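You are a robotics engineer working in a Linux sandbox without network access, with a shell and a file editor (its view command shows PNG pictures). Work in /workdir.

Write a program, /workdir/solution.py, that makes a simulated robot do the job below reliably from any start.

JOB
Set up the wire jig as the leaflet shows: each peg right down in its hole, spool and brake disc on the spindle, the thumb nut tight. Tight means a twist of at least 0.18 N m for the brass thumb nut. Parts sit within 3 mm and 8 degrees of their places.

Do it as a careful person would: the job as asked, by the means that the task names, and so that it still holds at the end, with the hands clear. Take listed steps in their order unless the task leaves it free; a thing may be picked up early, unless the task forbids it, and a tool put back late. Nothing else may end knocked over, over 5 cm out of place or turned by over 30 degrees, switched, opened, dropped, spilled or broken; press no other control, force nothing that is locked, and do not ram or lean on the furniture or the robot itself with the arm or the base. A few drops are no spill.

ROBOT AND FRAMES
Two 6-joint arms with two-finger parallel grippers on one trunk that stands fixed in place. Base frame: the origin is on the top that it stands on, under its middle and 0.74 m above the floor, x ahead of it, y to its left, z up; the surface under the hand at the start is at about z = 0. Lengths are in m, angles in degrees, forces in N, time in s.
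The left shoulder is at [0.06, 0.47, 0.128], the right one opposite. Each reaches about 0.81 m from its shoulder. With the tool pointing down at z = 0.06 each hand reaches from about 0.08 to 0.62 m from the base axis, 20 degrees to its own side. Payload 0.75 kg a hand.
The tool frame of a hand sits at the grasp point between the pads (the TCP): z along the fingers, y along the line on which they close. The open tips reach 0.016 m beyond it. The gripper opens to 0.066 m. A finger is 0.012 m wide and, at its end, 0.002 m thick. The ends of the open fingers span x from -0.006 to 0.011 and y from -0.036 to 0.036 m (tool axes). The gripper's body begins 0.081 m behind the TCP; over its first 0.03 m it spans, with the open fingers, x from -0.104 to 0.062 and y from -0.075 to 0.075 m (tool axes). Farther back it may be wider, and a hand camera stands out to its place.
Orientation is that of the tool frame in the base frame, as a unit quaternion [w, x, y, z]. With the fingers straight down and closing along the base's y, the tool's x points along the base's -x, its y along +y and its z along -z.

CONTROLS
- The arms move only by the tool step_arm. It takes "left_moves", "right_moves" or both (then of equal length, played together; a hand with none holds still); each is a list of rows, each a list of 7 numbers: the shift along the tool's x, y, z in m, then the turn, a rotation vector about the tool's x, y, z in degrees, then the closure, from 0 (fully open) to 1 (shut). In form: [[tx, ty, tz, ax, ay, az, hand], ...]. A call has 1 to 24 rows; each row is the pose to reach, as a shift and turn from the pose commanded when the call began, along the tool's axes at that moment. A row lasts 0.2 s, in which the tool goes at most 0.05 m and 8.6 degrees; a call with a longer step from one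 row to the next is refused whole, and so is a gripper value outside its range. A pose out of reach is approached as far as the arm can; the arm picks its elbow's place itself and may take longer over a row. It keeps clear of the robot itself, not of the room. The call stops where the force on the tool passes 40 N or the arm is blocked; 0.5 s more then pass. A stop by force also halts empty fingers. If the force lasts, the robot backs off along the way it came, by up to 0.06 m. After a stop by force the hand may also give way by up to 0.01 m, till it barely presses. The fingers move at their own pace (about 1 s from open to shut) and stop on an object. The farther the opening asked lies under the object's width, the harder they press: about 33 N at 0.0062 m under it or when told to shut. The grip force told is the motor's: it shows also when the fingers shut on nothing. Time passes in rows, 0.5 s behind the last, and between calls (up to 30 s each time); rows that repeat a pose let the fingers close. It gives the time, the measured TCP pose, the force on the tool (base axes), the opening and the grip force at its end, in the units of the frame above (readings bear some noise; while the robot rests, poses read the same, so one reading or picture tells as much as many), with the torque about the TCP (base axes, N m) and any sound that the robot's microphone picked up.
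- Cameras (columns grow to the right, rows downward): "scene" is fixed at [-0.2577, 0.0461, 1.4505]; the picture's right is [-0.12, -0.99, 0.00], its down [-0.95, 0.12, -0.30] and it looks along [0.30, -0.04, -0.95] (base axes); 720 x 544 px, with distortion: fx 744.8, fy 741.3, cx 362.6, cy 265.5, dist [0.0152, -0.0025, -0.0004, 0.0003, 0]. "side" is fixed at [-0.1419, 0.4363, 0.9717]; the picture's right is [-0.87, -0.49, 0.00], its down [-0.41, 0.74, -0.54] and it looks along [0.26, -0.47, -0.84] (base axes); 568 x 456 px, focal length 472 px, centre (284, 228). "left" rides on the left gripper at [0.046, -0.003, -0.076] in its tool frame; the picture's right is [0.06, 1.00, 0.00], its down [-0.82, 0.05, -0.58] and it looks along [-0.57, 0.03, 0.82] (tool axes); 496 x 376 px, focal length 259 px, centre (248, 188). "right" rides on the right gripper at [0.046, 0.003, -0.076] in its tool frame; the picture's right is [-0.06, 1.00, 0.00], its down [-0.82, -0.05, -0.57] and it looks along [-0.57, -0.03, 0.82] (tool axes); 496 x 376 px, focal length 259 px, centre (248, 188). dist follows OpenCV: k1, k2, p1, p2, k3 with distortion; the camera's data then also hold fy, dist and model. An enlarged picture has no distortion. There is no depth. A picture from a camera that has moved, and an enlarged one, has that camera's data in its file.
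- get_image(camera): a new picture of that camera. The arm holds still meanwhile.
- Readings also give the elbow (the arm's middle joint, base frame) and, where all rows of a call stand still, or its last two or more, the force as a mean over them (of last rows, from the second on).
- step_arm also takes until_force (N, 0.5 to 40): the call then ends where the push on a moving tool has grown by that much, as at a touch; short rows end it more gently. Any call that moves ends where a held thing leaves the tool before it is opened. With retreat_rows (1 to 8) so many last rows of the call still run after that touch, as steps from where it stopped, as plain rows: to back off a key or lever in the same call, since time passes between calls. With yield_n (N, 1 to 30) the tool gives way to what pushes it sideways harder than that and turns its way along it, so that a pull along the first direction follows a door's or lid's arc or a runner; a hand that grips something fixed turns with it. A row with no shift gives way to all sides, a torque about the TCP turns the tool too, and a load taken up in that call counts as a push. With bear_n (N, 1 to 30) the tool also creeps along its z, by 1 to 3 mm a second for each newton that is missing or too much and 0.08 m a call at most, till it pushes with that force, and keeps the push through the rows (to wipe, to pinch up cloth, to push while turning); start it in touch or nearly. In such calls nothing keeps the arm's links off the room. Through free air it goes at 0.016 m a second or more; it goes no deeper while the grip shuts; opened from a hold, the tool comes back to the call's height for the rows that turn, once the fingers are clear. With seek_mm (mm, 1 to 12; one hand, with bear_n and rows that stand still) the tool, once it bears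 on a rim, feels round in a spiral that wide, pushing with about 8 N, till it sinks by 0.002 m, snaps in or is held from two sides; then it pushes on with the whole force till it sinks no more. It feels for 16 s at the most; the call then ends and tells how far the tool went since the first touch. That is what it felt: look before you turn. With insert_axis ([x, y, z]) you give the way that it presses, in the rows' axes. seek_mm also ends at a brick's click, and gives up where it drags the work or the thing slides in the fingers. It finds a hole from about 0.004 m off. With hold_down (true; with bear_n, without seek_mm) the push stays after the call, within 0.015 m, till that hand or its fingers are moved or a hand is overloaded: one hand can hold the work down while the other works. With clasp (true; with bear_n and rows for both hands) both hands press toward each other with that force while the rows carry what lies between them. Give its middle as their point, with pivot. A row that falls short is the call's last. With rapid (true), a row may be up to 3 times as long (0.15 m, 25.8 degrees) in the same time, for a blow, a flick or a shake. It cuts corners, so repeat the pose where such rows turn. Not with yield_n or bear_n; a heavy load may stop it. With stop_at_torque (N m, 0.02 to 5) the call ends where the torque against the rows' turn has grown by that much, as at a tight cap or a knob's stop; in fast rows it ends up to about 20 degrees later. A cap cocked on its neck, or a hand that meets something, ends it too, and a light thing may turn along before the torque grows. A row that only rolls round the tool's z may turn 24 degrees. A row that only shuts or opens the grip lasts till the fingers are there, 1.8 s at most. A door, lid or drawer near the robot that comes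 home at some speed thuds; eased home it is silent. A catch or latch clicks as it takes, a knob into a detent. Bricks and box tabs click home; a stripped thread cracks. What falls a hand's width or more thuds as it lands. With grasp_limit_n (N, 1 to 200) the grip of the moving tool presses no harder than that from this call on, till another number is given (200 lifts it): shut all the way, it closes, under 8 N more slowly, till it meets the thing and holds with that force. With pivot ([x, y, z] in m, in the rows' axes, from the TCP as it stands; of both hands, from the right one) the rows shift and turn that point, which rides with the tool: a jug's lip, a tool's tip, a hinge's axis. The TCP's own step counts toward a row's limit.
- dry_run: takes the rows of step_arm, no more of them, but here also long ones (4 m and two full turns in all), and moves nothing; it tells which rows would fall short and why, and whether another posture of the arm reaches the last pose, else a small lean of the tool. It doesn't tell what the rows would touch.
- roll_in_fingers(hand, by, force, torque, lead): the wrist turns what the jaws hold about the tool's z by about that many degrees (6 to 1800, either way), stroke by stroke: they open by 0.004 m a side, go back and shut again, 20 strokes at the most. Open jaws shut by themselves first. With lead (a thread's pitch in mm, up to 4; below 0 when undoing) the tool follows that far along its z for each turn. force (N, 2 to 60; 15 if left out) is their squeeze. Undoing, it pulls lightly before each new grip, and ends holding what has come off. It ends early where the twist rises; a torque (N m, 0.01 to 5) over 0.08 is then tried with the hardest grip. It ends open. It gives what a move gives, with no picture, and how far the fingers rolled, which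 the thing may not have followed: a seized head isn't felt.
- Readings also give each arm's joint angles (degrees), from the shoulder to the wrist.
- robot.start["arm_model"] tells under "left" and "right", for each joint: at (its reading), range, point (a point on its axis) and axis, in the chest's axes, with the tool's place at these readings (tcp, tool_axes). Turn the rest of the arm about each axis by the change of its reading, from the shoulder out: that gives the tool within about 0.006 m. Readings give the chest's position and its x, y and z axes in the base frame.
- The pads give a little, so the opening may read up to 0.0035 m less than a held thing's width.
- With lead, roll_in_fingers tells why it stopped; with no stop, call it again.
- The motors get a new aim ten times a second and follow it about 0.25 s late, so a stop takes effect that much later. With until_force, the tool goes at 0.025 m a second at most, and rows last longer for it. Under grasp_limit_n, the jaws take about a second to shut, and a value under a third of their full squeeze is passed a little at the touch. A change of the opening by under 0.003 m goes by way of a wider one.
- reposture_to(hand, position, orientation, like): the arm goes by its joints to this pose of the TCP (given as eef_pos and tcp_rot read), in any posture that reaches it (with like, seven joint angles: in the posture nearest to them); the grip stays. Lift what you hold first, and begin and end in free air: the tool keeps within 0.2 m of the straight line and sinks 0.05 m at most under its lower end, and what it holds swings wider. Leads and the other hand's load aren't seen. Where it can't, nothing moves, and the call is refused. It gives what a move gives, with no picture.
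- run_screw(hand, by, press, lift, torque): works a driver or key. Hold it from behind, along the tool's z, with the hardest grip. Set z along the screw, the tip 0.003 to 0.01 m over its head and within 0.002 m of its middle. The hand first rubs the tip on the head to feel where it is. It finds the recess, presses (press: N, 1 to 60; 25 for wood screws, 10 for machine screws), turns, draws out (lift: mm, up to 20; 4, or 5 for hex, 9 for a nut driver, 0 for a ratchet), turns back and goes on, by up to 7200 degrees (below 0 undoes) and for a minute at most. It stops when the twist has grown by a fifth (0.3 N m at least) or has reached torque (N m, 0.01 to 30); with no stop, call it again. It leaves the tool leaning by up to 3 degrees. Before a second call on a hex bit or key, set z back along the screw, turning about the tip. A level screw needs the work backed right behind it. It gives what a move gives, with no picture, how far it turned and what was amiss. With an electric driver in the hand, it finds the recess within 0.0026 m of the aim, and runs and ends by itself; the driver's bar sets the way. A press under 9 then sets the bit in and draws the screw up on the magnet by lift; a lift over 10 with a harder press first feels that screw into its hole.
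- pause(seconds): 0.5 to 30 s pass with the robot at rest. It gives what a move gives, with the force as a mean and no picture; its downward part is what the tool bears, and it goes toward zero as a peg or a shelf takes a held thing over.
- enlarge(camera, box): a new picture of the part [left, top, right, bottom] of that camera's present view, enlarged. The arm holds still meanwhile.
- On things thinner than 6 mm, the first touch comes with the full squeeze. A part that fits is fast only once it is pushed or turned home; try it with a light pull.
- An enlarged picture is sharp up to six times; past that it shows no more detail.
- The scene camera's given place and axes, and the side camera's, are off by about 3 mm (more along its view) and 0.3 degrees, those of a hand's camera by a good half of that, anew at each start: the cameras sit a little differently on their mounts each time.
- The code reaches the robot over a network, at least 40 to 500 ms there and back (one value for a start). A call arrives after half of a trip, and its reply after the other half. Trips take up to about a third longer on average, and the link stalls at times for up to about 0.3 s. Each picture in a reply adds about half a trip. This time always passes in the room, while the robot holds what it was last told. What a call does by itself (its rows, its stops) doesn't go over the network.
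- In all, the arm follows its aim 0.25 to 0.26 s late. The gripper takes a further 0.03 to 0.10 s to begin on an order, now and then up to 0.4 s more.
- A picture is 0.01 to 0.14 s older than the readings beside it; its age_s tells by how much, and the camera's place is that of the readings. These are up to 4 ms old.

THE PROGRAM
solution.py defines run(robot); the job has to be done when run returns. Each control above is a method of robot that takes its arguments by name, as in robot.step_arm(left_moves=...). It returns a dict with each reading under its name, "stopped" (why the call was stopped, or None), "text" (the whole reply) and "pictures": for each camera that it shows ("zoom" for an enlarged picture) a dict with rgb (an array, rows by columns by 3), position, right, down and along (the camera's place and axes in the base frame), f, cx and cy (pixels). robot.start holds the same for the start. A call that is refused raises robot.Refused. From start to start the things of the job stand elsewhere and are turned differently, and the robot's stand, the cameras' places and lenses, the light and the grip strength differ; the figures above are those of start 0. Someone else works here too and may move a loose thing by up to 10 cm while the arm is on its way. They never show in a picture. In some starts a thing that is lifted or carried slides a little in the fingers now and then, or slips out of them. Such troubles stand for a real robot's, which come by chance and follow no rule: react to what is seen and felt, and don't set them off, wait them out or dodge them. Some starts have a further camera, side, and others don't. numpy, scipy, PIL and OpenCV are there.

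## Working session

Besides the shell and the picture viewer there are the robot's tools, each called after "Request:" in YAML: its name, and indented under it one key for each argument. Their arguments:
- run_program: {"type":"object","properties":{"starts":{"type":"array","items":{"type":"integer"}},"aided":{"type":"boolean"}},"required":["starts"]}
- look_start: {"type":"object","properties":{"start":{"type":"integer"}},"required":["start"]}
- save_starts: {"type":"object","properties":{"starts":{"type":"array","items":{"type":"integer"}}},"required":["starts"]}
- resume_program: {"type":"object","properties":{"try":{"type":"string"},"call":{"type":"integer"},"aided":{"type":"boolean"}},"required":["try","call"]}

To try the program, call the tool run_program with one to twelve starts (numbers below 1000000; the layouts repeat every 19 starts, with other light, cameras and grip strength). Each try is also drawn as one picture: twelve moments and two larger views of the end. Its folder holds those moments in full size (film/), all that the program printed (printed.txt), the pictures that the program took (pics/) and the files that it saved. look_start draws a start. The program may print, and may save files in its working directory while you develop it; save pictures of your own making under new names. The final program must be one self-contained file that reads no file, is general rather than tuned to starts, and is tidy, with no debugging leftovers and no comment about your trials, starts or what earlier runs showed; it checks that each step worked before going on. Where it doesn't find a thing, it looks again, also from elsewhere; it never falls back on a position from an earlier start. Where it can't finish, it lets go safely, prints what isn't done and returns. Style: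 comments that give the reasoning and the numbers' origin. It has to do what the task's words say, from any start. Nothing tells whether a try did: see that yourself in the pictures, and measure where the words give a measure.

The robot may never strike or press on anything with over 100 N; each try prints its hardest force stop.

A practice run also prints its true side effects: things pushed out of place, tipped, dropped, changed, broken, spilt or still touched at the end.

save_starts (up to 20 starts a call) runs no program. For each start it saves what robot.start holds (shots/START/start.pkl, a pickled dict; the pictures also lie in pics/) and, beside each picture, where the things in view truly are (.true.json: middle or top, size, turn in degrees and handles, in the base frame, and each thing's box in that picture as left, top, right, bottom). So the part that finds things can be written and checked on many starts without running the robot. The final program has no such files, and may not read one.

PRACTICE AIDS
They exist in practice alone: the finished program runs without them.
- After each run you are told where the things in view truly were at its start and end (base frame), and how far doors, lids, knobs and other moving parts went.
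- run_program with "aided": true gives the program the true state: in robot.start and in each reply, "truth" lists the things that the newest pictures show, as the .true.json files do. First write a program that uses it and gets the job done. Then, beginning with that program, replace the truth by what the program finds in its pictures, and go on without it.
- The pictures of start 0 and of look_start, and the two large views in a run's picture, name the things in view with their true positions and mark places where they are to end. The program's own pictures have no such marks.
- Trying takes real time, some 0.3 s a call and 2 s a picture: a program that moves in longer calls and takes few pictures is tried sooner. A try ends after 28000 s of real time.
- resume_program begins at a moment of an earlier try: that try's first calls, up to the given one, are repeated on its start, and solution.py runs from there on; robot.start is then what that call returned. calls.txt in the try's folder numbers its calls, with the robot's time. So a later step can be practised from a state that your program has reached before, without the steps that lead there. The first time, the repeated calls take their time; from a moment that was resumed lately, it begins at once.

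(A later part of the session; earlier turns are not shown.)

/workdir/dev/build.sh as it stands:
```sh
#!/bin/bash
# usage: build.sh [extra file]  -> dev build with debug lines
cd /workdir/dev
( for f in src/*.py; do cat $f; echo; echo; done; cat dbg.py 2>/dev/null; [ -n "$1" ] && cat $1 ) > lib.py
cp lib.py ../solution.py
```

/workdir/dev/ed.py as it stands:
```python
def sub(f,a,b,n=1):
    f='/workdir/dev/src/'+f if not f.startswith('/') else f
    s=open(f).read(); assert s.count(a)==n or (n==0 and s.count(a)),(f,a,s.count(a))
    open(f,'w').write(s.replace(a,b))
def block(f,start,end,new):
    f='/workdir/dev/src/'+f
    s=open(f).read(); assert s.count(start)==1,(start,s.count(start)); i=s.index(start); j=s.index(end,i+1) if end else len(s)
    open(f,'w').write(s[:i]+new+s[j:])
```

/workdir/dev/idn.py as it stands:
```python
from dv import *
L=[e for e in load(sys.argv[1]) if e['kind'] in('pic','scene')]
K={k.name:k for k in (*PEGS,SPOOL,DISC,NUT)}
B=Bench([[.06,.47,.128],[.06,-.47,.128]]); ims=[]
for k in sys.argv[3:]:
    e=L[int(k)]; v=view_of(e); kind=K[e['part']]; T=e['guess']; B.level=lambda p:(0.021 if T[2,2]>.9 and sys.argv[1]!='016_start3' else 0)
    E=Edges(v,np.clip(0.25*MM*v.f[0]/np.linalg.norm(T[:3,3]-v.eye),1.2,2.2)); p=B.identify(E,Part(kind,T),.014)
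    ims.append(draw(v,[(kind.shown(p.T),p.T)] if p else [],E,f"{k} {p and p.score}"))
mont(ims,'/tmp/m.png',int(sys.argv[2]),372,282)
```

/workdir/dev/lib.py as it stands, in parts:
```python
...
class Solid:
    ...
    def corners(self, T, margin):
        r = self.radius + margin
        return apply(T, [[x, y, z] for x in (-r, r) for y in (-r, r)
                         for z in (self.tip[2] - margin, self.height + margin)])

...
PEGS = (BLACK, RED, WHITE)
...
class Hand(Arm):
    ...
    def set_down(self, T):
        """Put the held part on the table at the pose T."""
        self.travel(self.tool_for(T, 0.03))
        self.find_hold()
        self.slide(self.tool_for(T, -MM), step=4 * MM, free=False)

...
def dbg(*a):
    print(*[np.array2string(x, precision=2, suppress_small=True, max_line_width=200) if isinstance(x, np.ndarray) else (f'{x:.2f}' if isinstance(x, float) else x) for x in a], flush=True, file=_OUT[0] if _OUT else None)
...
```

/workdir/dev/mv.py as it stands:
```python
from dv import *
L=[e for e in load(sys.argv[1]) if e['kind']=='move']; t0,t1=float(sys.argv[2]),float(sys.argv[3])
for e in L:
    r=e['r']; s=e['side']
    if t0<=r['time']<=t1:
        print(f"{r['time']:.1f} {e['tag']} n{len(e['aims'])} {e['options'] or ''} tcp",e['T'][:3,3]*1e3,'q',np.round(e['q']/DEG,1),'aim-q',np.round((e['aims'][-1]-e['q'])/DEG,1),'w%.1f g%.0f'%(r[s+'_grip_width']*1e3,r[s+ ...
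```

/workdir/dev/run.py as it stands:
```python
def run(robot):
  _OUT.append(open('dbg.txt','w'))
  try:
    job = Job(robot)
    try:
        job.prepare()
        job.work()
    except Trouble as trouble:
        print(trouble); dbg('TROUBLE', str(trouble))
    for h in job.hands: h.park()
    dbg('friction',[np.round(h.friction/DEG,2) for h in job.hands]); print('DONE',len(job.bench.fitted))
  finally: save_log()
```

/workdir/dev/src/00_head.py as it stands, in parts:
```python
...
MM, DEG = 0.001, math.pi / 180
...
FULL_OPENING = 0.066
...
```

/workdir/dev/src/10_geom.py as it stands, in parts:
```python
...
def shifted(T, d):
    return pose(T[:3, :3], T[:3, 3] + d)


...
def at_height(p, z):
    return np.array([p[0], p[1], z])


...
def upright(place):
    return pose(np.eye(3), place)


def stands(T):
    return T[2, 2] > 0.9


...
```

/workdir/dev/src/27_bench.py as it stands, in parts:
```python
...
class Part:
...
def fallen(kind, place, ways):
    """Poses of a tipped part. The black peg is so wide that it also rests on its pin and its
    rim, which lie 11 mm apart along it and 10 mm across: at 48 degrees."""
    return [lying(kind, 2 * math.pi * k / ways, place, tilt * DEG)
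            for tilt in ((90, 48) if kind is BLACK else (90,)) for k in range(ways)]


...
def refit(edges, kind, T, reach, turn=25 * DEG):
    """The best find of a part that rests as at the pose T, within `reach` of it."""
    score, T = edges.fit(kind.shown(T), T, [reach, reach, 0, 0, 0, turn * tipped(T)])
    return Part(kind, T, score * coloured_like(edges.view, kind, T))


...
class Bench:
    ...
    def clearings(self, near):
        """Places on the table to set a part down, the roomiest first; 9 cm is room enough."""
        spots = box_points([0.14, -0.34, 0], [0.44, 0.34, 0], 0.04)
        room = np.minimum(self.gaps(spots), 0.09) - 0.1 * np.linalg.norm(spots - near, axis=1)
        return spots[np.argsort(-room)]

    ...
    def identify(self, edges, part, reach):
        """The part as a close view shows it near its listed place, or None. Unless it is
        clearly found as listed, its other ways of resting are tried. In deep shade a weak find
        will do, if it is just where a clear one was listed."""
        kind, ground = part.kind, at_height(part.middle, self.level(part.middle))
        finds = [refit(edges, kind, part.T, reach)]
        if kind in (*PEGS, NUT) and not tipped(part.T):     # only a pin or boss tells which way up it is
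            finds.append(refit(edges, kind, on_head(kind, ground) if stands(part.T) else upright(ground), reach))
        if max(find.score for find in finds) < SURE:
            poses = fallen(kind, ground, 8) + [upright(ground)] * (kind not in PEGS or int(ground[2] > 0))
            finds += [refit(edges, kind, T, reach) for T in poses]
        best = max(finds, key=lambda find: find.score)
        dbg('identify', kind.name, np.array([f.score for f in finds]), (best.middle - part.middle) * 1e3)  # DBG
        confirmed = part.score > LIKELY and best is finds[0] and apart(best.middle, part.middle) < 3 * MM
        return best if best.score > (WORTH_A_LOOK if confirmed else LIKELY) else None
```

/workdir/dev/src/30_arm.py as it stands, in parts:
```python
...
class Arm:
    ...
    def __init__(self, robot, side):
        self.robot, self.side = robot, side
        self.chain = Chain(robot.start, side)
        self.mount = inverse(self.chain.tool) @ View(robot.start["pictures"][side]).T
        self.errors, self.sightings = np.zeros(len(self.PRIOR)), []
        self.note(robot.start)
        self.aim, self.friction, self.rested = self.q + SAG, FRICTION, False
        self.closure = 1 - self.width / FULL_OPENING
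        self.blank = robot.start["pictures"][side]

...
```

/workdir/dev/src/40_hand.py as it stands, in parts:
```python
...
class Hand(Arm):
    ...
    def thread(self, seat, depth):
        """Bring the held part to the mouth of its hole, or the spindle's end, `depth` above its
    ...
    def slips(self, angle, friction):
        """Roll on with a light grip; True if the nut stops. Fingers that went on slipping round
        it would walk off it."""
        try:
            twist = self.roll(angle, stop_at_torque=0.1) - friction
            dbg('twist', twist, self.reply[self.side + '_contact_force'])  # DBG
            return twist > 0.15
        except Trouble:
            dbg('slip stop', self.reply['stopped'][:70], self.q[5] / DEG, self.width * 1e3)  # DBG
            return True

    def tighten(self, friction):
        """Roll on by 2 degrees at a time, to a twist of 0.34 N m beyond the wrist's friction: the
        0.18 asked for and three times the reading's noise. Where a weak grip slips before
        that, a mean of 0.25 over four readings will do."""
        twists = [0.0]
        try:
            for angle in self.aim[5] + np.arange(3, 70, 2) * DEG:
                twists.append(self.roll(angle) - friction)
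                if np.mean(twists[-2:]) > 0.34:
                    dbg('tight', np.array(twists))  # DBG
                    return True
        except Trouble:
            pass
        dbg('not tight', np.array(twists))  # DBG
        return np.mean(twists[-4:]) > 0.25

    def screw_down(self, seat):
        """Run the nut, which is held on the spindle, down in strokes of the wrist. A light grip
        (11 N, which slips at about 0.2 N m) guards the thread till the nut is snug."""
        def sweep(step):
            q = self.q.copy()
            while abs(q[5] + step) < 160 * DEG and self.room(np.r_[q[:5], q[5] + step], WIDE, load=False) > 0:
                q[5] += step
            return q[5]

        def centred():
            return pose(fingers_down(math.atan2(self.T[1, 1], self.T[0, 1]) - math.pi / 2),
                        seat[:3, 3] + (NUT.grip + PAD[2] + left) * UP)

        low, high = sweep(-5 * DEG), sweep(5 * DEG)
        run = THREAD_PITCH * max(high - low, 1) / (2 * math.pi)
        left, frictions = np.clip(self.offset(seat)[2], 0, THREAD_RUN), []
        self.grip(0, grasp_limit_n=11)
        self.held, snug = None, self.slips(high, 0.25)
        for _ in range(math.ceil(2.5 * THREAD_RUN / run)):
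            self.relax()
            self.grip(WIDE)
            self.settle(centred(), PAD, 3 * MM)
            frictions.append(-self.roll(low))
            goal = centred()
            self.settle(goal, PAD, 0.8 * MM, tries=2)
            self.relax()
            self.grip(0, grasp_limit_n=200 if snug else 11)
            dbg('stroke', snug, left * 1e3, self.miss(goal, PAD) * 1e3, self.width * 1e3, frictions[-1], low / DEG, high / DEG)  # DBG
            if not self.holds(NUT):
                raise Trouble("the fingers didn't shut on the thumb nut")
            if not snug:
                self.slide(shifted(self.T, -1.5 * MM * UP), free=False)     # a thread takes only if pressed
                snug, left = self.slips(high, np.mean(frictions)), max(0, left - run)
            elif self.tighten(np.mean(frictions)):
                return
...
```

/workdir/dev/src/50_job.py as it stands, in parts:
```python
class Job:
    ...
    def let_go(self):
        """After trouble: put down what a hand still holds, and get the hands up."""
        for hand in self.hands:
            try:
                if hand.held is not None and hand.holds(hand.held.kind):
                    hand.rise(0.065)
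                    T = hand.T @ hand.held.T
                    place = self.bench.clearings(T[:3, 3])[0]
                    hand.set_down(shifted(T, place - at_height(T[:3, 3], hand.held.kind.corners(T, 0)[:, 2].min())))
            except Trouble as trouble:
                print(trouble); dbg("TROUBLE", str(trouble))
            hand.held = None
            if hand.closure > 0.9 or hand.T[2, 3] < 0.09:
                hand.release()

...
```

```bash
cd /workdir/dev; python3 - <<'E'
from ed import *
b='27_bench.py'
sub(b,'''        finds = [refit(edges, kind, part.T, reach)]
''','''        standing = upright(ground if ground[2] > 0 else ground - kind.tip)      # in a hole, or on its pin
        finds = [refit(edges, kind, part.T, reach)]
''')
sub(b,'if stands(part.T) else upright(ground), reach','if stands(part.T) else standing, reach')
sub(b,'''            poses = fallen(kind, ground, 8) + [upright(ground)] * (kind not in PEGS or int(ground[2] > 0))
            finds += [refit(edges, kind, T, reach) for T in poses]
''','''            finds += [refit(edges, kind, T, reach) for T in [standing, *fallen(kind, ground, 8)]]
''')
sub('50_job.py','''                    T = hand.T @ hand.held.T
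                    place = self.bench.clearings(T[:3, 3])[0]
                    hand.set_down(shifted(T, place - at_height(T[:3, 3], hand.held.kind.corners(T, 0)[:, 2].min())))
''','''                    kind, T = hand.held.kind, hand.T @ hand.held.T
                    place = self.bench.clearings(T[:3, 3])[0]
                    T = shifted(T, place - at_height(T[:3, 3], kind.corners(T, 0)[:, 2].min()))
                    hand.set_down(T)
                    self.bench.loose.append(Part(kind, T))
''')
E
./build.sh run.py; python3 idn.py 016_start3 4 58 72 77 82
```

```text
identify black peg [0.36 0.31 0.67 0.16 0.16 0.22 0.26 0.2  0.18 0.27 0.31 0.14 0.13 0.31 0.31 0.13 0.12 0.18 0.19] [  2.68   0.57 -10.  ]
identify black peg [0.36 0.35 0.73 0.34 0.17 0.2  0.15 0.32 0.16 0.14 0.2  0.26 0.12 0.11 0.27 0.27 0.2  0.12 0.24] [  4.23  -4.34 -10.  ]
identify black peg [0.37 0.36 0.76 0.14 0.26 0.24 0.19 0.17 0.32 0.28 0.15 0.23 0.32 0.27 0.15 0.13 0.24 0.22 0.17] [ -4.05  -2.3  -10.  ]
identify black peg [0.4  0.33 0.73 0.16 0.18 0.22 0.25 0.17 0.17 0.31 0.29 0.15 0.08 0.35 0.36 0.15 0.13 0.18 0.24] [  0.58   3.65 -10.  ]
```

Request:
run_program:
  starts: [38,5]

```text
start 38: the program ran to its end; ended at 686 s after 556 calls; force stops 0; side effects: none; picture: runs/017_start38/film.png
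truly, at the start (base frame, m): large black peg middle [0.145, 0.293, 0.025], turned -115.0 degrees; large black peg middle [0.149, 0.181, 0.025], turned -115.0 degrees; medium red peg middle [0.078, 0.268, 0.025], turned -115.0 degrees; medium red peg middle [0.19, 0.272, 0.025], turned -115.0 degrees; medium red peg middle [0.103, 0.202, 0.025], turned -115.0 degrees; small white peg middle [0.099, 0.314, 0.025], turned -115.0 degrees; small white peg middle [0.169, 0.227, 0.025], turned -115.0 degrees; small white peg middle [0.058, 0.223, 0.025], turned -115.0 degrees; small white peg middle [0.124, 0.248, 0.025], turned -115.0 degrees; jig wire spool middle [0.017, -0.218, 0.013], turned -88.0 degrees; brake disc middle [0.195, -0.263, 0.005], turned 74.0 degrees; brass thumb nut middle [0.122, -0.251, 0.007], turned 94.0 degrees; brass wire spool middle [0.48, -0.545, 0.013], turned -90.0 degrees; copper wire spool middle [0.51, -0.465, 0.013], turned -90.0 degrees; peg block middle [0.124, 0.248, 0.011], turned -115.0 degrees
truly, at the end (base frame, m): large black peg middle [0.207, 0.017, 0.03], turned -129.0 degrees; large black peg middle [0.207, -0.047, 0.03], turned -115.0 degrees; medium red peg middle [0.111, -0.015, 0.03], turned -114.0 degrees; medium red peg middle [0.175, -0.079, 0.03], turned -129.0 degrees; medium red peg middle [0.175, 0.049, 0.03], turned -118.0 degrees; small white peg middle [0.175, -0.015, 0.03], turned -115.0 degrees; small white peg middle [0.143, -0.047, 0.03], turned -130.0 degrees; small white peg middle [0.239, -0.015, 0.03], turned -99.0 degrees; small white peg middle [0.143, 0.017, 0.03], turned -115.0 degrees; jig wire spool middle [0.175, -0.143, 0.031], turned -119.0 degrees; brake disc middle [0.175, -0.143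, 0.049], turned 89.0 degrees; brass thumb nut middle [0.175, -0.143, 0.061], turned 69.0 degrees; brass wire spool middle [0.48, -0.545, 0.013], turned -90.0 degrees; peg block middle [0.124, 0.247, 0.011], turned -115.0 degrees; copper wire spool middle [0.51, -0.465, 0.013], turned -90.0 degrees
the right arm was stopped: stopped in row 2 (right hand): the held thing left the tool; the commanded pose is now the measured one
DONE 12

start 5: the program crashed; ended at 9 s after 2 calls; force stops 0; side effects: none; picture: runs/017_start5/film.png
truly, at the start (base frame, m): large black peg middle [0.241, 0.23, 0.025], turned -91.0 degrees; large black peg middle [0.29, 0.129, 0.025], turned -91.0 degrees; medium red peg middle [0.19, 0.18, 0.025], turned -91.0 degrees; medium red peg middle [0.291, 0.229, 0.025], turned -91.0 degrees; medium red peg middle [0.24, 0.13, 0.025], turned -91.0 degrees; small white peg middle [0.191, 0.23, 0.025], turned -91.0 degrees; small white peg middle [0.29, 0.179, 0.025], turned -91.0 degrees; small white peg middle [0.19, 0.13, 0.025], turned -91.0 degrees; small white peg middle [0.24, 0.18, 0.025], turned -91.0 degrees; jig wire spool middle [0.134, -0.2, 0.013], turned -9.0 degrees; brake disc middle [0.319, -0.256, 0.005], turned -96.0 degrees; brass thumb nut middle [0.468, -0.422, 0.007], turned 8.0 degrees; leaflet middle [0.564, 0.03, 0.133], turned -97.0 degrees; peg block middle [0.24, 0.18, 0.011], turned -91.0 degrees
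truly, at the end (base frame, m): large black peg middle [0.241, 0.23, 0.025], turned -91.0 degrees; large black peg middle [0.29, 0.129, 0.025], turned -91.0 degrees; medium red peg middle [0.19, 0.18, 0.025], turned -91.0 degrees; medium red peg middle [0.291, 0.229, 0.025], turned -91.0 degrees; medium red peg middle [0.24, 0.13, 0.025], turned -91.0 degrees; small white peg middle [0.191, 0.23, 0.025], turned -91.0 degrees; small white peg middle [0.29, 0.179, 0.025], turned -91.0 degrees; small white peg middle [0.19, 0.13, 0.025], turned -91.0 degrees; small white peg middle [0.24, 0.18, 0.025], turned -91.0 degrees; jig wire spool middle [0.134, -0.2, 0.013], turned -9.0 degrees; brake disc middle [0.319, -0.256, 0.005], turned -96.0 degrees; brass thumb nut middle [0.468, -0.422, 0.007], turned 8.0 degrees; leaflet middle [0.564, 0.03, 0.133], turned -97.0 degrees; peg block middle [0.24, 0.18, 0.011], turned -91.0 degrees
a move was refused: -0.0015151515151514694 is not a number from 0 to 1
Traceback (most recent call last):
  File "solution.py", line 1805, in run
    for h in job.hands: h.park()
                        ~~~~~~^^
  File "solution.py", line 1175, in park
    self.travel(goal)
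    ~~~~~~~~~~~^^^^^^
  File "solution.py", line 1169, in travel
    self.follow(best)
    ~~~~~~~~~~~^^^^^^
  File "solution.py", line 1029, in follow
    self.send(aims[k:k + MOST_ROWS])
    ~~~~~~~~~^^^^^^^^^^^^^^^^^^^^^^^
  File "solution.py", line 1000, in send
    raise Trouble(f"a move was refused: {refusal}") from None
<run_path>.Trouble: a move was refused: -0.0015151515151514694 is not a number from 0 to 1
```

```bash
cd /workdir; cat > dev/st.sh <<'E'
#!/bin/bash
# summary of a run's dbg
for d in /workdir/runs/$1; do echo "## $d"; python3 - $d <<'P'
import sys,re
L=open(sys.argv[1]+'/dbg.txt').read().split('\n'); cur=None; out=[]
for l in L:
    if l.startswith('=='): cur=dict(n=l[3:],dabs=set(),idn=0,loose=0,tr=[],sc=[]); out.append(cur)
    elif cur is None: continue
    elif l.startswith('dab'): cur['dabs'].add(l.split()[1])
    elif l.startswith('identify'): cur['idn']+=1
    elif l.startswith('loose'): cur['loose']+=1
    elif l.startswith('TROUBLE'): cur['tr'].append(l[8:80])
print(' | '.join(f"{c['n']} d{len(c['dabs'])}"+(f" i{c['idn']}" if c['idn']!=1 else '')+(f" s{c['loose']}" if c['loose'] else '')+''.join(' !'+t for t in c['tr']) for c in out))
for l in L:
    if l.startswith(('tight','not tight')): print(l[:220])
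P
done
E
chmod +x dev/st.sh; dev/st.sh 017_start38;  grep -v '^block\|^sight\|^plan\|^loose' runs/017_start38/dbg.txt | cut -c1-200 | awk 'NR<14{print} /== thumb/{p=1} p' | head -70
```

```text
## /workdir/runs/017_start38
black peg 0 76.20 d1 | black peg 0 117.00 d2 | red peg 0 151.50 d1 | red peg 0 182.20 d1 | red peg 0 212.10 d1 | white peg 0 241.50 d1 | white peg 0 271.30 d1 | white peg 0 301.40 d1 | white peg 0 335.40 d1 | spool 0 367.70 d1 | brake disc 0 404.70 d1 | thumb nut 0 434.30 d1 !the right arm was stopped: stopped in row 2 (right hand): the held thing | thumb nut 1 602.30 d0 i0
tight [0.   0.24 0.24 0.2  0.2  0.16 0.21 0.16 0.11 0.04 0.01 0.1  0.17 0.22 0.33 0.37]
leaflet 0.70 [0.24, 0.27, 0.27, 0.68]
leaflet 0.79 [0.26, 0.29, 0.29, 0.76]
jig 25 2.3774347 1.3901411 [175.32 -16.93  26.  ] -90.15
errors left [ 1.26  0.47  0.09 -3.51  1.52  0.98] [ 7.49 -3.59 -0.02]
errors right [ 0.39 -0.32 -0.29 -1.08  1.19 -2.12] [ 3.57 -0.87 -1.1 ]
anchor [169.85 -14.25  26.  ] -89.91
anchor [169.75 -14.21  26.  ] -89.91
anchor [169.75 -14.21  26.  ] -89.91
identify black peg [0.64 0.42] [-2.5  10.41  0.  ]
anchor [172.25 -24.62  26.  ] -89.91
panel 0.81
pattern {2: 'r', 6: 'w', 8: 'w', 10: 'r', 12: 'w', 14: 'r', 16: 'b', 18: 'b', 22: 'w'} [172.25 -24.62  26.  ]
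== black peg 0 76.20
== thumb nut 0 434.30
identify thumb nut [0.57 0.38] [ 2.63 -0.76  0.  ]
refit 0.49 [-0.16  0.22  0.  ]
at grasp [-0.59 -0.63 -1.17]
hold 0.53 [ 0.94  0.26 -1.44] 0.59 26.40
dab 0 [0. 0.] [-0.25 -0.84 -6.92] [-0.1, -0.1, 5.7]
push [0.07 0.09 1.94] [-1.0, -1.0, 17.3]
push [0.13 0.29 1.81] [-1.3, -4.0, 20.7]
push [0.23 0.55 0.99] [-2.7, -6.2, 22.9]
hold 0.54 [ 0.8  -0.11 -1.21] 1.80 26.40
twist -0.11 [-1.3, -5.6, 9.5]
stroke False 7.00 [-0.7  -0.36  0.28] 27.60 0.09 -156.80 158.20
twist 0.00 [0.2, -2.4, 2.6]
stroke False 5.91 [-0.73 -0.9  -1.3 ] 26.70 0.03 -156.80 158.20
twist 0.04 [-0.1, -1.5, 3.2]
stroke False 4.81 [-0.69 -0.35  0.82] 27.30 0.05 -156.80 158.20
twist 0.12 [-1.4, -1.7, 3.4]
stroke False 3.72 [-0.22 -0.07 -0.58] 27.30 0.12 -156.80 158.20
twist 0.13 [-1.4, -2.8, 3.0]
stroke False 2.63 [-0.95 -0.91 -1.08] 27.00 0.12 -156.80 158.20
twist 0.04 [-0.5, -1.2, 0.0]
stroke False 1.53 [-0.22  0.23  0.84] 27.60 0.13 -156.80 158.20
twist 0.11 [1.2, 1.4, 7.9]
stroke False 0.44 [-0.5  -0.73 -0.25] 26.70 0.15 -156.80 158.20
twist 0.11 [0.2, 17.8, -4.9]
TROUBLE the right arm was stopped: stopped in row 2 (right hand): the held thing left the tool; the commanded pose is now the measured one
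== thumb nut 1 602.30
seated thumb nut 0.41 [-0.21 -0.78  0.72] 0.36 [-0.27 -0.8   1.  ] True 609.90
refit 0.51 [-0.18 -0.33  0.  ]
at grasp [-0.55 -0.39 -1.  ]
slip stop stopped in row 3 (right hand): the torque grew by the amount asked; th 31.27 26.10
stroke True 0.71 [0.18 0.25 0.73] 26.70 0.16 -156.67 158.33
tight [0.   0.24 0.24 0.2  0.2  0.16 0.21 0.16 0.11 0.04 0.01 0.1  0.17 0.22 0.33 0.37]
seated thumb nut 0.49 [ 0.02 -0.07  0.77] 0.48 [0.22 0.27 1.98] True 656.00
seated black peg 0.00 [0. 0. 0.] 0.00 [0. 0. 6.] False 667.90
seated black peg 0.68 [ 0.46 -0.44 -0.58] 0.51 [-0.04  0.79  1.  ] True 673.00
seated black peg 0.71 [ 0.2  -0.54 -0.59] 0.21 [-0.36  0.8   1.  ] True 673.00
seated red peg 0.00 [0. 0. 0.] 0.00 [0. 0. 6.] False 673.00
seated red peg 0.77 [ 0.42 -0.7  -0.62] 0.64 [0.12 0.8  1.  ] True 676.60
seated red peg 0.81 [ 0.77 -0.12 -0.39] 0.70 [-0.16  0.4   1.  ] True 676.60
seated red peg 0.67 [ 0.3  -0.31 -0.03] 0.48 [-0.39  0.79  1.  ] True 676.60
seated white peg 0.69 [0.44 0.24 0.18] 0.67 [0.15 0.79 1.  ] True 676.60
seated white peg 0.73 [ 0.27 -0.02  0.2 ] 0.66 [-0.04  0.8   1.  ] True 676.60
seated white peg 0.00 [-0.19  0.05 -0.26] 0.00 [-0.1  -0.01  5.44] True 676.60
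seated white peg 0.69 [-0.07 -0.15  0.19] 0.70 [-0.31  0.56  1.  ] True 680.90
seated white peg 0.42 [ 0.09 -0.04  0.33] 0.43 [-0.52  0.54  1.  ] True 680.90
friction [array([0.25, 0.43, 0.5 , 0.21, 0.08, 0.29]), array([0.28, 0.47, 0.47, 0.14, 0.2 , 0.31])]
```

```bash
cd /workdir/dev; python3 - <<'E'
from ed import *
sub('30_arm.py','self.closure = 1 - self.width / FULL_OPENING','self.closure = 0.0')
E
cat e10.py; python3 mv.py 017_start38 586 602 | cut -c1-250;  python3 mv.py 017_start38 619 653 | cut -c1-210; awk '$2>584 && $2<594' ../runs/017_start38/calls.txt
```

```text
def restore(robot,run):
    st=_pickle.load(open(f'/workdir/runs/{run}/state.pkl','rb'))
    now=robot.start
    class R:
        start=st['start']
        def __getattr__(s,k): return getattr(robot,k)
    B=Bench([[.06,.47,.128],[.06,-.47,.128]]); B.jig=st['jig']; B.leaflet=st['leaflet']
    h=Hand(R(),'right',B); h.errors=st['errors']; h.sightings=st['sightings']; h.aim=st['aim']; h.closure=1.; h.held=Part(NUT,st['held']); h.note(robot.pause(seconds=.5))
    return h,st['put']
def extra(r):
    return ' | '.join(l for l in r['text'].split('\n') if not l.startswith(('left_','right_','chest','time','left joints','right joints')))
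def run(robot):
  try:
    h,put=restore(robot,'010_start0'); TAG[0]='nut'
    mouth=at_height(put[:3,3],.070); mouth=pose(put[:3,:3],mouth)
    rep=lambda t: dbg(t,h.offset(mouth)*1e3,h.q[5]/DEG,h.reply['right_contact_force'],h.reply['right_ft_torque'],h.width*1e3,extra(h.reply))
    q=h.q.copy(); q[5]=-140*DEG; h.follow(list(np.linspace(h.q,q,20)[1:])); rep('back')
    def level():
        T=h.T@h.held.T; return pose(spin(math.atan2(T[1,0],T[0,0]))[:3,:3],mouth[:3,3])
    mouth=level()
    h.slide(h.tool_for(mouth,.006),step=.005); h.slide(h.tool_for(mouth,-.010),step=.003,free=False); rep('dab'); h.find_hold(); rep('seen')
    def roll(to,step=22,**o):
        a=h.aim.copy(); a[5]=to*DEG; n=math.ceil(abs(a[5]-h.aim[5])/(step*DEG)); h.send(list(np.linspace(h.aim,a,n+1)[1:]),**o)
    roll(140); mouth=level(); rep('turn'); z=h.offset(mouth)[2]
    for k in range(9):
        h.aim=h.q+SAG; h.grip(.040); roll(-140); mouth=level(); rep('open back'); z=max(z-.0006,-.016)
        h.settle(h.tool_for(mouth,z),PAD,.0007,2); rep('settled')
        h.aim=h.q+SAG; h.grip(0,grasp_limit_n=10); rep('grip'); dbg(h.reply['right_finger_force'])
        for to in (0,140):
            roll(to); mouth=level(); rep('turn')
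        z=max(z-.0004,-.016)
        if h.reply['right_ft_torque'][2]>.25: break
    h.find_hold(); rep('seen')
    h.aim=h.q+SAG; h.grip(.040); roll(-60); mouth=level(); h.grip(0,grasp_limit_n=200); rep('grip')
    for k in range(12):
        roll(h.aim[5]/DEG+3,3); dbg((h.aim[5]-h.q[5])/DEG); mouth=level(); rep('twist')
        if abs(h.reply['right_ft_torque'][2])>.6: break
  finally: save_log()
586.0 thread n1  tcp [ 172.13 -152.04   76.48] q [  70.8    4.5  114.8    1.2   59.7 -156.5] aim-q [ 0.  -0.7 -0.5  0.1  0.2 -0.2] w52.5 g0 F [-2.5, -3.1, -1.8] tz -0.13 
587.0 thread n2  tcp [ 171.72 -151.55   76.77] q [  70.8    4.6  114.7    1.3   59.8 -156.6] aim-q [ 0.  -0.7  0.1 -0.2 -0.2  0.1] w52.5 g0 F [0.0, 0.3, 0.7] tz -0.06 
589.7 thread n2 {'grasp_limit_n': 11} tcp [ 172.93 -151.93   76.68] q [  70.7    4.5  114.7    1.1   59.7 -156.6] aim-q [ 0.1 -0.7  0.   0.1 -0.1  0.1] w26.7 g9 F [-0.3, 1.7, 2.1] tz -0.06 
590.5 thread n1  tcp [ 173.03 -151.83   76.18] q [  70.7    4.6  114.8    1.    59.5 -156.7] aim-q [-0.  -0.   0.5  0.1 -0.4  0.1] w26.7 g9 F [1.3, 1.8, 8.8] tz 0.11 
596.4 thread n17 {'stop_at_torque': 0.1} tcp [ 169.22 -135.88   76.91] q [ 71.7   5.1 114.    1.8  56.8 157.9] aim-q [-1.  -0.6  1.3 -0.7  2.4  0.4] w1.8 g11 F [0.2, 17.8, -4.9] tz 0.21 
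597.6 thread n2  tcp [ 168.33 -135.69   76.92] q [ 71.9   5.1 114.    1.8  56.7 158.1] aim-q [-0.2 -0.7 -0.   0.  -0.1 -0.2] w0.0 g0 F [0.9, 0.9, 1.1] tz 0.07 stopped in row 2 (right hand): the held thing left the tool;
598.6 thread n2  tcp [ 168.33 -135.69   77.02] q [ 71.9   5.1 114.    1.8  56.8 158.1] aim-q [-0.  -0.7  0.   0.  -0.1 -0. ] w0.0 g0 F [1.8, 2.6, -2.4] tz 0.03 
599.7 thread n2  tcp [ 168.41 -134.58   78.09] q [ 71.9   4.9 114.    1.8  56.5 158.2] aim-q [-0.  -0.5  0.  -0.1  0.1 -0.1] w12.0 g0 F [0.5, 5.7, -1.7] tz 0.0 
601.1 thread n4  tcp [ 168.39 -134.49   97.6 ] q [ 72.    2.9 112.5   1.7  59.4 158.2] aim-q [-0.  -0.6 -0.6  0.1  0.2  0.1] w12.0 g0 F [1.3, 0.2, -5.0] tz 0.08 
619.1 verify n4  tcp [ 172.82 -152.53   77.72] q [ 70.7   4.6 114.4   1.1  60.4  -1.5] aim-q [-0.  -0.3  0.8 -0.1 -0.7 -0.3] w43.8 g0 F [0.5, 0.5, 2.9] tz -0.16 
620.1 verify n2  tcp [ 172.83 -153.03   77.43] q [ 70.7   4.6 114.5   1.   60.4  -1.6] aim-q [-0.  -0.7 -0.1  0.1 -0.1  0.1] w43.8 g0 F [1.5, 0.9, -0.4] tz 0.02 
621.5 verify n2 {'grasp_limit_n': 200} tcp [ 172.72 -152.73   77.42] q [ 70.7   4.6 114.5   1.1  60.3  -1.7] aim-q [-0.  -0.7 -0.1 -0.  -0.   0.2] w27.0 g33 F [1.7, 2.8, -0.4] tz -0.02 
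622.5 verify n2 {'grasp_limit_n': 11} tcp [ 172.72 -152.73   77.42] q [ 70.7   4.6 114.5   1.1  60.3  -1.7] aim-q [-0.  -0.7 -0.1 -0.  -0.   0.2] w27.3 g12 F [1.2, 2.6, 0.2] tz 0.0 
623.8 verify n10 {'stop_at_torque': 0.1} tcp [ 168.81 -155.96   77.57] q [ 71.1   4.5 114.6   1.1  61.4  31.3] aim-q [ -0.4  -0.6  -0.2  -0.   -1.1 127.1] w26.1 g7 F [-3.2, -4.0, 1.3] tz -0.27 stopped in row 3 
624.8 verify n2  tcp [ 168.91 -156.06   77.67] q [ 71.1   4.5 114.6   1.1  61.4  31.1] aim-q [ 0.  -0.7 -0.   0.  -0.1  0.2] w25.8 g9 F [-1.1, -2.5, -3.3] tz -0.06 
626.1 verify n2  tcp [ 169.59 -154.65   77.55] q [ 71.1   4.5 114.6   1.1  60.9  31. ] aim-q [ 0.  -0.7 -0.   0.1  0.4  0.3] w51.9 g0 F [-0.3, 0.6, -2.6] tz -0.07 
627.0 verify n1  tcp [ 174.85 -149.91   77.76] q [ 70.5   4.5 114.5   1.2  59.3  29.7] aim-q [-0.1 -0.1  0.1  0.1  0.4  0.6] w51.9 g0 F [-0.3, 0.9, 1.4] tz -0.07 
627.8 verify n1  tcp [ 173.27 -151.62   76.47] q [ 70.6   4.5 114.8   1.3  59.4  30.3] aim-q [ 0.4 -0.1  0.3 -0.1  0.7  0.5] w51.9 g0 F [1.6, 1.6, 1.7] tz 0.06 
630.5 verify n11  tcp [ 172.51 -153.32   75.8 ] q [  70.7    4.5  115.     1.1   59.6 -156.2] aim-q [ 0.3 -0.1  0.2  0.2  0.2 -0.5] w51.9 g0 F [1.3, 4.2, 1.3] tz -0.16 
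631.5 verify n2  tcp [ 172.51 -153.73   75.79] q [  70.6    4.4  115.     1.2   59.7 -156.6] aim-q [ 0.1 -0.7 -0.  -0.1 -0.2  0.4] w51.9 g0 F [-1.2, -1.6, -3.7] tz 0.01 
632.9 verify n2 {'grasp_limit_n': 200} tcp [ 172.29 -152.93   75.98] q [  70.6    4.4  115.     1.3   59.5 -156.7] aim-q [ 0.  -0.6 -0.  -0.2  0.   0.5] w26.7 g33 F [-1.4, -1.5, -1.4] tz -0.05 
634.0 verify n3  tcp [ 172.29 -152.93   75.98] q [  70.6    4.4  115.     1.3   59.6 -154.9] aim-q [ 0.1 -0.7  0.  -0.3 -0.   1.7] w26.7 g34 F [0.7, 2.0, -0.6] tz 0.4 
635.2 verify n3  tcp [ 172.2  -152.93   75.99] q [  70.7    4.5  114.9    1.2   59.6 -152.7] aim-q [ 0.  -0.7  0.  -0.2 -0.1  1.5] w26.7 g33 F [0.9, 3.0, 0.0] tz 0.4 
636.3 verify n3  tcp [ 172.1  -153.03   76.09] q [  70.7    4.4  115.     1.2   59.6 -150.6] aim-q [-0.  -0.7  0.  -0.1 -0.1  1.3] w27.0 g33 F [0.1, -1.8, 0.0] tz 0.36 
637.5 verify n3  tcp [ 172.   -153.13   76.09] q [  70.7    4.4  115.     1.2   59.6 -148.5] aim-q [-0.  -0.6 -0.  -0.1 -0.1  1.3] w27.0 g33 F [-1.5, -0.9, 0.6] tz 0.36 
638.7 verify n3  tcp [ 172.1  -153.13   75.98] q [  70.6    4.4  115.     1.3   59.7 -146.5] aim-q [ 0.  -0.7  0.  -0.2 -0.1  1.3] w27.0 g34 F [-0.5, -0.9, -0.1] tz 0.32 
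639.8 verify n3  tcp [ 172.02 -153.12   76.01] q [  70.8    4.5  114.9    1.    59.8 -144.2] aim-q [-0.1 -0.7  0.1  0.1 -0.2  1. ] w27.0 g33 F [-0.1, -1.8, -0.6] tz 0.37 
641.0 verify n3  tcp [ 171.93 -153.22   76.  ] q [  70.8    4.5  115.     1.    59.7 -141.7] aim-q [-0.2 -0.7  0.   0.1 -0.2  0.5] w26.7 g33 F [-0.6, -1.3, 0.3] tz 0.32 
642.1 verify n3  tcp [ 172.11 -153.02   76.1 ] q [  70.8    4.4  115.     1.    59.6 -140.4] aim-q [-0.1 -0.7  0.   0.1 -0.1  1.2] w26.7 g33 F [0.5, 3.2, -0.4] tz 0.27 
643.3 verify n3  tcp [ 172.12 -152.92   76.1 ] q [  70.8    4.4  115.     1.    59.6 -138. ] aim-q [-0.1 -0.7  0.   0.1 -0.1  0.8] w26.4 g33 F [0.1, 2.2, -1.1] tz 0.2 
644.5 verify n3  tcp [ 172.11 -153.03   76.19] q [  70.7    4.4  114.9    1.1   59.7 -136.2] aim-q [-0.1 -0.7  0.1 -0.  -0.2  1. ] w26.4 g34 F [0.4, 2.6, 0.4] tz 0.17 
645.6 verify n3  tcp [ 172.02 -152.92   76.2 ] q [  70.8    4.4  115.     1.    59.6 -134.3] aim-q [-0.2 -0.6  0.   0.1 -0.1  1.1] w26.4 g33 F [0.0, 2.0, 0.2] tz 0.26 
646.8 verify n3  tcp [ 172.11 -152.93   76.29] q [  70.8    4.4  114.9    1.    59.7 -132.2] aim-q [-0.1 -0.7  0.1  0.  -0.1  1. ] w26.1 g33 F [0.9, 1.2, -0.6] tz 0.33 
648.0 verify n3  tcp [ 172.11 -152.83   76.3 ] q [  70.8    4.4  114.9    1.    59.7 -130.7] aim-q [-0.1 -0.7  0.1  0.  -0.1  1.4] w26.1 g34 F [0.7, 1.2, -0.4] tz 0.38 
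649.1 verify n3  tcp [ 172.42 -152.72   76.3 ] q [  70.8    4.4  114.9    0.9   59.6 -128.4] aim-q [-0.1 -0.7  0.1  0.2 -0.1  1.2] w26.1 g33 F [2.4, 1.4, -1.1] tz 0.49 
650.3 verify n3  tcp [ 172.61 -152.62   76.3 ] q [  70.8    4.4  114.9    0.9   59.6 -126.6] aim-q [-0.1 -0.7  0.1  0.2 -0.1  1.4] w26.4 g33 F [1.0, 2.5, -1.4] tz 0.53 
651.3 verify n2  tcp [ 172.62 -152.62   76.4 ] q [  70.8    4.4  114.9    0.9   59.6 -126.6] aim-q [ 0.  -0.7  0.   0.  -0.1 -0. ] w26.4 g33 F [-0.8, 1.8, -1.9] tz -0.07 
652.4 verify n2  tcp [ 172.83 -153.42   76.72] q [  70.8    4.4  114.9    0.7   59.9 -126.6] aim-q [ 0.  -0.7  0.   0.1 -0.4 -0.1] w38.4 g0 F [-0.2, 1.5, -4.5] tz -0.07 
466 585.2 s step_arm
467 586.0 s step_arm
468 587.0 s step_arm
469 589.7 s step_arm
470 590.5 s step_arm
```

```bash
cd /workdir/dev; cat > e11.py <<'E'
def run(robot):
    out=open('dbg.txt','w')
    def rep(t,r):
        g=robot.get_image(camera='right'); n=[x for x in (g['truth']['things'] if isinstance(g['truth'],dict) else g['truth']) if 'nut' in x['name']]
        ex=' | '.join(l for l in r['text'].split('\n') if not l.startswith(('left_','right_','chest','time','truth')))[:90]
        print(t,'q6',r['right_joint angles'][-1],'nut',n and (n[0]['yaw'],n[0]['centre'][2]),'tz',r['right_ft_torque'][2],'w',r['right_grip_width'],'g',r['right_finger_force'],r['right_eef_pos'][:2],ex,file=out,flush=True)
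        return r
    def roll(a,c,n=1,**o): return robot.step_arm(right_moves=[[0,0,0,0,0,a*min(k+1,n)/n,c] for k in range(n+2)],**o)
    rep('start',roll(0,1))
    prev=None
    for k in range(28):
        r=rep('light',roll(10,1))
        if r['right_ft_torque'][2]>.28 or r['stopped']: break
    roll(0,.3); rep('open',roll(-60,.3,3)); rep('hard',roll(0,1,grasp_limit_n=200))
    for k in range(30):
        r=rep('hard',roll(2,1))
        if r['stopped']: break
E
cp e11.py ../solution.py
```

```text
(no output)
```

Request:
resume_program:
  try: "017_start38"
  call: 470
  aided: true

```text
start 38: the program ran to its end; ended at 655 s after 101 calls; force stops 0; side effects: jig nut is still touched; picture: runs/018_start38/film.png
truly, at the start (base frame, m): large black peg middle [0.145, 0.293, 0.025], turned -115.0 degrees; large black peg middle [0.149, 0.181, 0.025], turned -115.0 degrees; medium red peg middle [0.078, 0.268, 0.025], turned -115.0 degrees; medium red peg middle [0.19, 0.272, 0.025], turned -115.0 degrees; medium red peg middle [0.103, 0.202, 0.025], turned -115.0 degrees; small white peg middle [0.099, 0.314, 0.025], turned -115.0 degrees; small white peg middle [0.169, 0.227, 0.025], turned -115.0 degrees; small white peg middle [0.058, 0.223, 0.025], turned -115.0 degrees; small white peg middle [0.124, 0.248, 0.025], turned -115.0 degrees; jig wire spool middle [0.017, -0.218, 0.013], turned -88.0 degrees; brake disc middle [0.195, -0.263, 0.005], turned 74.0 degrees; brass thumb nut middle [0.122, -0.251, 0.007], turned 94.0 degrees; brass wire spool middle [0.48, -0.545, 0.013], turned -90.0 degrees; copper wire spool middle [0.51, -0.465, 0.013], turned -90.0 degrees; peg block middle [0.124, 0.248, 0.011], turned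 -115.0 degrees
truly, at the end (base frame, m): large black peg middle [0.207, 0.017, 0.03], turned -129.0 degrees; large black peg middle [0.207, -0.047, 0.03], turned -115.0 degrees; medium red peg middle [0.111, -0.015, 0.03], turned -114.0 degrees; medium red peg middle [0.175, -0.079, 0.03], turned -129.0 degrees; medium red peg middle [0.175, 0.049, 0.03], turned -118.0 degrees; small white peg middle [0.175, -0.015, 0.03], turned -115.0 degrees; small white peg middle [0.143, -0.047, 0.03], turned -130.0 degrees; small white peg middle [0.239, -0.015, 0.03], turned -99.0 degrees; small white peg middle [0.143, 0.017, 0.03], turned -115.0 degrees; jig wire spool middle [0.175, -0.143, 0.031], turned -119.0 degrees; brake disc middle [0.175, -0.143, 0.049], turned 89.0 degrees; brass thumb nut middle [0.175, -0.143, 0.061], turned 57.0 degrees; leaflet middle [0.463, -0.013, 0.133], turned -89.0 degrees; peg block middle [0.124, 0.247, 0.011], turned -115.0 degrees
```

```bash
cd /workdir; cut -c1-130 runs/018_start38/dbg.txt | sed 's/stopped.*//' 
```

```text
start q6 -156.7 nut (-143.0, 0.061) tz 0.12 w 0.0267 g 9.2 [0.1725, -0.1401] right joints allow a turn about the tool's z of: [330
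light q6 -146.7 nut (-153.0, 0.061) tz 0.11 w 0.0267 g 9.0 [0.1726, -0.1402] right joints allow a turn about the tool's z of: [320
light q6 -136.5 nut (-163.0, 0.061) tz 0.08 w 0.0267 g 9.1 [0.1727, -0.1403] right joints allow a turn about the tool's z of: [310
light q6 -127.2 nut (-172.0, 0.061) tz 0.16 w 0.0267 g 9.1 [0.1728, -0.1404] right joints allow a turn about the tool's z of: [300
light q6 -116.9 nut (177.0, 0.061) tz 0.19 w 0.0267 g 9.0 [0.1728, -0.1405] right joints allow a turn about the tool's z of: [290.
light q6 -106.5 nut (167.0, 0.061) tz 0.07 w 0.0267 g 8.9 [0.1729, -0.1407] right joints allow a turn about the tool's z of: [280.
light q6 -97.2 nut (158.0, 0.061) tz 0.18 w 0.0267 g 8.6 [0.173, -0.1409] right joints allow a turn about the tool's z of: [270.0,
light q6 -86.5 nut (147.0, 0.061) tz -0.01 w 0.0267 g 9.0 [0.173, -0.141] right joints allow a turn about the tool's z of: [260.0,
light q6 -76.9 nut (137.0, 0.061) tz 0.15 w 0.0267 g 8.9 [0.1729, -0.1411] right joints allow a turn about the tool's z of: [250.0
light q6 -67.0 nut (127.0, 0.061) tz 0.17 w 0.0267 g 9.7 [0.1729, -0.1413] right joints allow a turn about the tool's z of: [240.0
light q6 -56.5 nut (117.0, 0.061) tz 0.05 w 0.0267 g 9.0 [0.1728, -0.1414] right joints allow a turn about the tool's z of: [230.0
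light q6 -46.9 nut (107.0, 0.061) tz 0.21 w 0.0267 g 9.3 [0.1727, -0.1414] right joints allow a turn about the tool's z of: [220.0
light q6 -37.1 nut (98.0, 0.061) tz 0.19 w 0.0267 g 8.7 [0.1725, -0.1415] right joints allow a turn about the tool's z of: [210.0,
light q6 -27.2 nut (88.0, 0.061) tz 0.24 w 0.0267 g 8.8 [0.1724, -0.1416] right joints allow a turn about the tool's z of: [200.0,
light q6 -17.3 nut (84.0, 0.061) tz 0.24 w 0.027 g 10.6 [0.172, -0.1418] right joints allow a turn about the tool's z of: [190.0, 
light q6 -6.9 nut (84.0, 0.061) tz 0.26 w 0.0267 g 9.5 [0.1713, -0.1439] right joints allow a turn about the tool's z of: [180.0, 
light q6 3.2 nut (84.0, 0.061) tz 0.1 w 0.0267 g 9.4 [0.1708, -0.1438] right joints allow a turn about the tool's z of: [170.0, -1
light q6 12.3 nut (84.0, 0.061) tz 0.29 w 0.027 g 9.5 [0.171, -0.1426] right joints allow a turn about the tool's z of: [160.0, -1
open q6 -46.0 nut (83.0, 0.061) tz -0.12 w 0.0459 g 0.0 [0.1712, -0.1427] right joints allow a turn about the tool's z of: [220.0,
hard q6 -46.0 nut (84.0, 0.061) tz -0.15 w 0.0267 g 33.1 [0.1729, -0.142] right joints allow a turn about the tool's z of: [220.0,
hard q6 -45.2 nut (83.0, 0.061) tz 0.26 w 0.0267 g 33.1 [0.1729, -0.142] right joints allow a turn about the tool's z of: [220.0, 
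hard q6 -43.3 nut (81.0, 0.061) tz 0.35 w 0.0267 g 33.0 [0.1729, -0.1421] right joints allow a turn about the tool's z of: [210.0,
hard q6 -41.3 nut (79.0, 0.061) tz 0.39 w 0.0267 g 33.1 [0.1728, -0.1421] right joints allow a turn about the tool's z of: [210.0,
hard q6 -39.5 nut (77.0, 0.061) tz 0.44 w 0.0267 g 33.1 [0.1728, -0.1421] right joints allow a turn about the tool's z of: [210.0,
hard q6 -37.5 nut (75.0, 0.061) tz 0.45 w 0.0267 g 33.0 [0.1727, -0.1421] right joints allow a turn about the tool's z of: [210.0,
hard q6 -35.6 nut (73.0, 0.061) tz 0.53 w 0.0267 g 33.0 [0.1727, -0.1422] right joints allow a turn about the tool's z of: [210.0,
hard q6 -33.6 nut (72.0, 0.061) tz 0.54 w 0.0267 g 33.2 [0.1727, -0.1425] right joints allow a turn about the tool's z of: [200.0,
hard q6 -31.5 nut (72.0, 0.061) tz 0.53 w 0.0267 g 33.0 [0.1728, -0.1428] right joints allow a turn about the tool's z of: [200.0,
hard q6 -29.0 nut (72.0, 0.061) tz 0.27 w 0.0267 g 33.0 [0.1725, -0.1433] right joints allow a turn about the tool's z of: [200.0,
hard q6 -27.2 nut (72.0, 0.061) tz 0.31 w 0.0264 g 33.0 [0.1724, -0.1437] right joints allow a turn about the tool's z of: [200.0,
hard q6 -25.4 nut (71.0, 0.061) tz 0.47 w 0.0264 g 32.5 [0.1725, -0.1439] right joints allow a turn about the tool's z of: [200.0,
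hard q6 -23.7 nut (70.0, 0.061) tz 0.58 w 0.0264 g 32.8 [0.1724, -0.1441] right joints allow a turn about the tool's z of: [190.0,
hard q6 -21.6 nut (70.0, 0.061) tz 0.43 w 0.0261 g 33.3 [0.1722, -0.1444] right joints allow a turn about the tool's z of: [190.0,
hard q6 -19.8 nut (69.0, 0.061) tz 0.42 w 0.0261 g 32.8 [0.172, -0.1449] right joints allow a turn about the tool's z of: [190.0, 
hard q6 -17.3 nut (69.0, 0.061) tz 0.4 w 0.0258 g 33.3 [0.1718, -0.1454] right joints allow a turn about the tool's z of: [190.0, 
hard q6 -15.5 nut (69.0, 0.061) tz 0.44 w 0.0258 g 33.5 [0.1718, -0.1457] right joints allow a turn about the tool's z of: [190.0,
hard q6 -13.0 nut (69.0, 0.061) tz 0.46 w 0.0258 g 32.7 [0.1717, -0.1462] right joints allow a turn about the tool's z of: [180.0,
hard q6 -12.0 nut (68.0, 0.061) tz 0.54 w 0.0258 g 32.6 [0.1714, -0.1465] right joints allow a turn about the tool's z of: [180.0,
hard q6 -9.2 nut (68.0, 0.061) tz 0.35 w 0.0255 g 33.0 [0.1713, -0.147] right joints allow a turn about the tool's z of: [180.0, -
hard q6 -7.8 nut (68.0, 0.061) tz 0.68 w 0.0252 g 32.7 [0.1712, -0.1471] right joints allow a turn about the tool's z of: [180.0, 
hard q6 -5.9 nut (66.0, 0.061) tz 0.77 w 0.0252 g 32.8 [0.171, -0.1471] right joints allow a turn about the tool's z of: [180.0, -
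hard q6 -3.8 nut (64.0, 0.061) tz 0.69 w 0.0252 g 32.8 [0.1707, -0.1469] right joints allow a turn about the tool's z of: [170.0, 
hard q6 -2.2 nut (63.0, 0.061) tz 0.75 w 0.0252 g 32.5 [0.1705, -0.1469] right joints allow a turn about the tool's z of: [170.0, 
hard q6 -0.2 nut (61.0, 0.061) tz 0.87 w 0.0252 g 32.7 [0.1703, -0.1469] right joints allow a turn about the tool's z of: [170.0, 
hard q6 1.7 nut (60.0, 0.061) tz 0.93 w 0.0252 g 33.2 [0.1699, -0.1474] right joints allow a turn about the tool's z of: [170.0, -
hard q6 4.0 nut (58.0, 0.061) tz 0.85 w 0.0252 g 32.8 [0.1696, -0.1473] right joints allow a turn about the tool's z of: [170.0, -
hard q6 6.7 nut (58.0, 0.061) tz 0.4 w 0.0255 g 32.8 [0.1694, -0.1467] right joints allow a turn about the tool's z of: [160.0, -1
hard q6 8.9 nut (58.0, 0.061) tz 0.38 w 0.0255 g 32.7 [0.1695, -0.1462] right joints allow a turn about the tool's z of: [160.0, -
hard q6 10.9 nut (58.0, 0.061) tz 0.48 w 0.0255 g 33.5 [0.1697, -0.1455] right joints allow a turn about the tool's z of: [160.0, 
hard q6 12.1 nut (57.0, 0.061) tz 0.6 w 0.0255 g 33.2 [0.1697, -0.1453] right joints allow a turn about the tool's z of: [160.0, -
```

```bash
cd /workdir/dev
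python3 - <<'E'
from ed import *
h='40_hand.py'
block(h,'    def tighten','    def screw_down','''    def tighten(self, friction):
        """Roll on by 2 degrees at a time, to a twist of 0.32 N m beyond the wrist's friction. Where
        the grip slips before that, 0.26 will do: the 0.18 asked for and twice the readings' noise."""
        twists, most = [0.0], 0.0
        try:
            for angle in self.aim[5] + np.arange(3, 40, 2) * DEG:
                twists.append(self.roll(angle) - friction)
                most = max(most, np.mean(twists[-2:]))
                if most > 0.32:
                    break
        except Trouble:
            pass
        dbg('tight' if most > 0.26 else 'not tight', np.array(twists))  # DBG
        return most > 0.26

''')
sub(h,'grasp_limit_n=11','grasp_limit_n=RUNNING_GRIP')
sub(h,'200 if snug else 11','200 if snug else RUNNING_GRIP')
sub(h,'stop_at_torque=0.1)','stop_at_torque=0.12)')
sub(h,'''A light grip
        (11 N, which slips at about 0.2 N m) guards the thread till the nut is snug.''','''Till it is
        snug, a grip that slips at about 0.3 N m guards the thread.''')
sub(h,'Roll on with a light grip; True','Roll on; True')
open('src/00_head.py','a').write('RUNNING_GRIP = 22\n')
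E
./build.sh run.py
```

```text
(no output)
```

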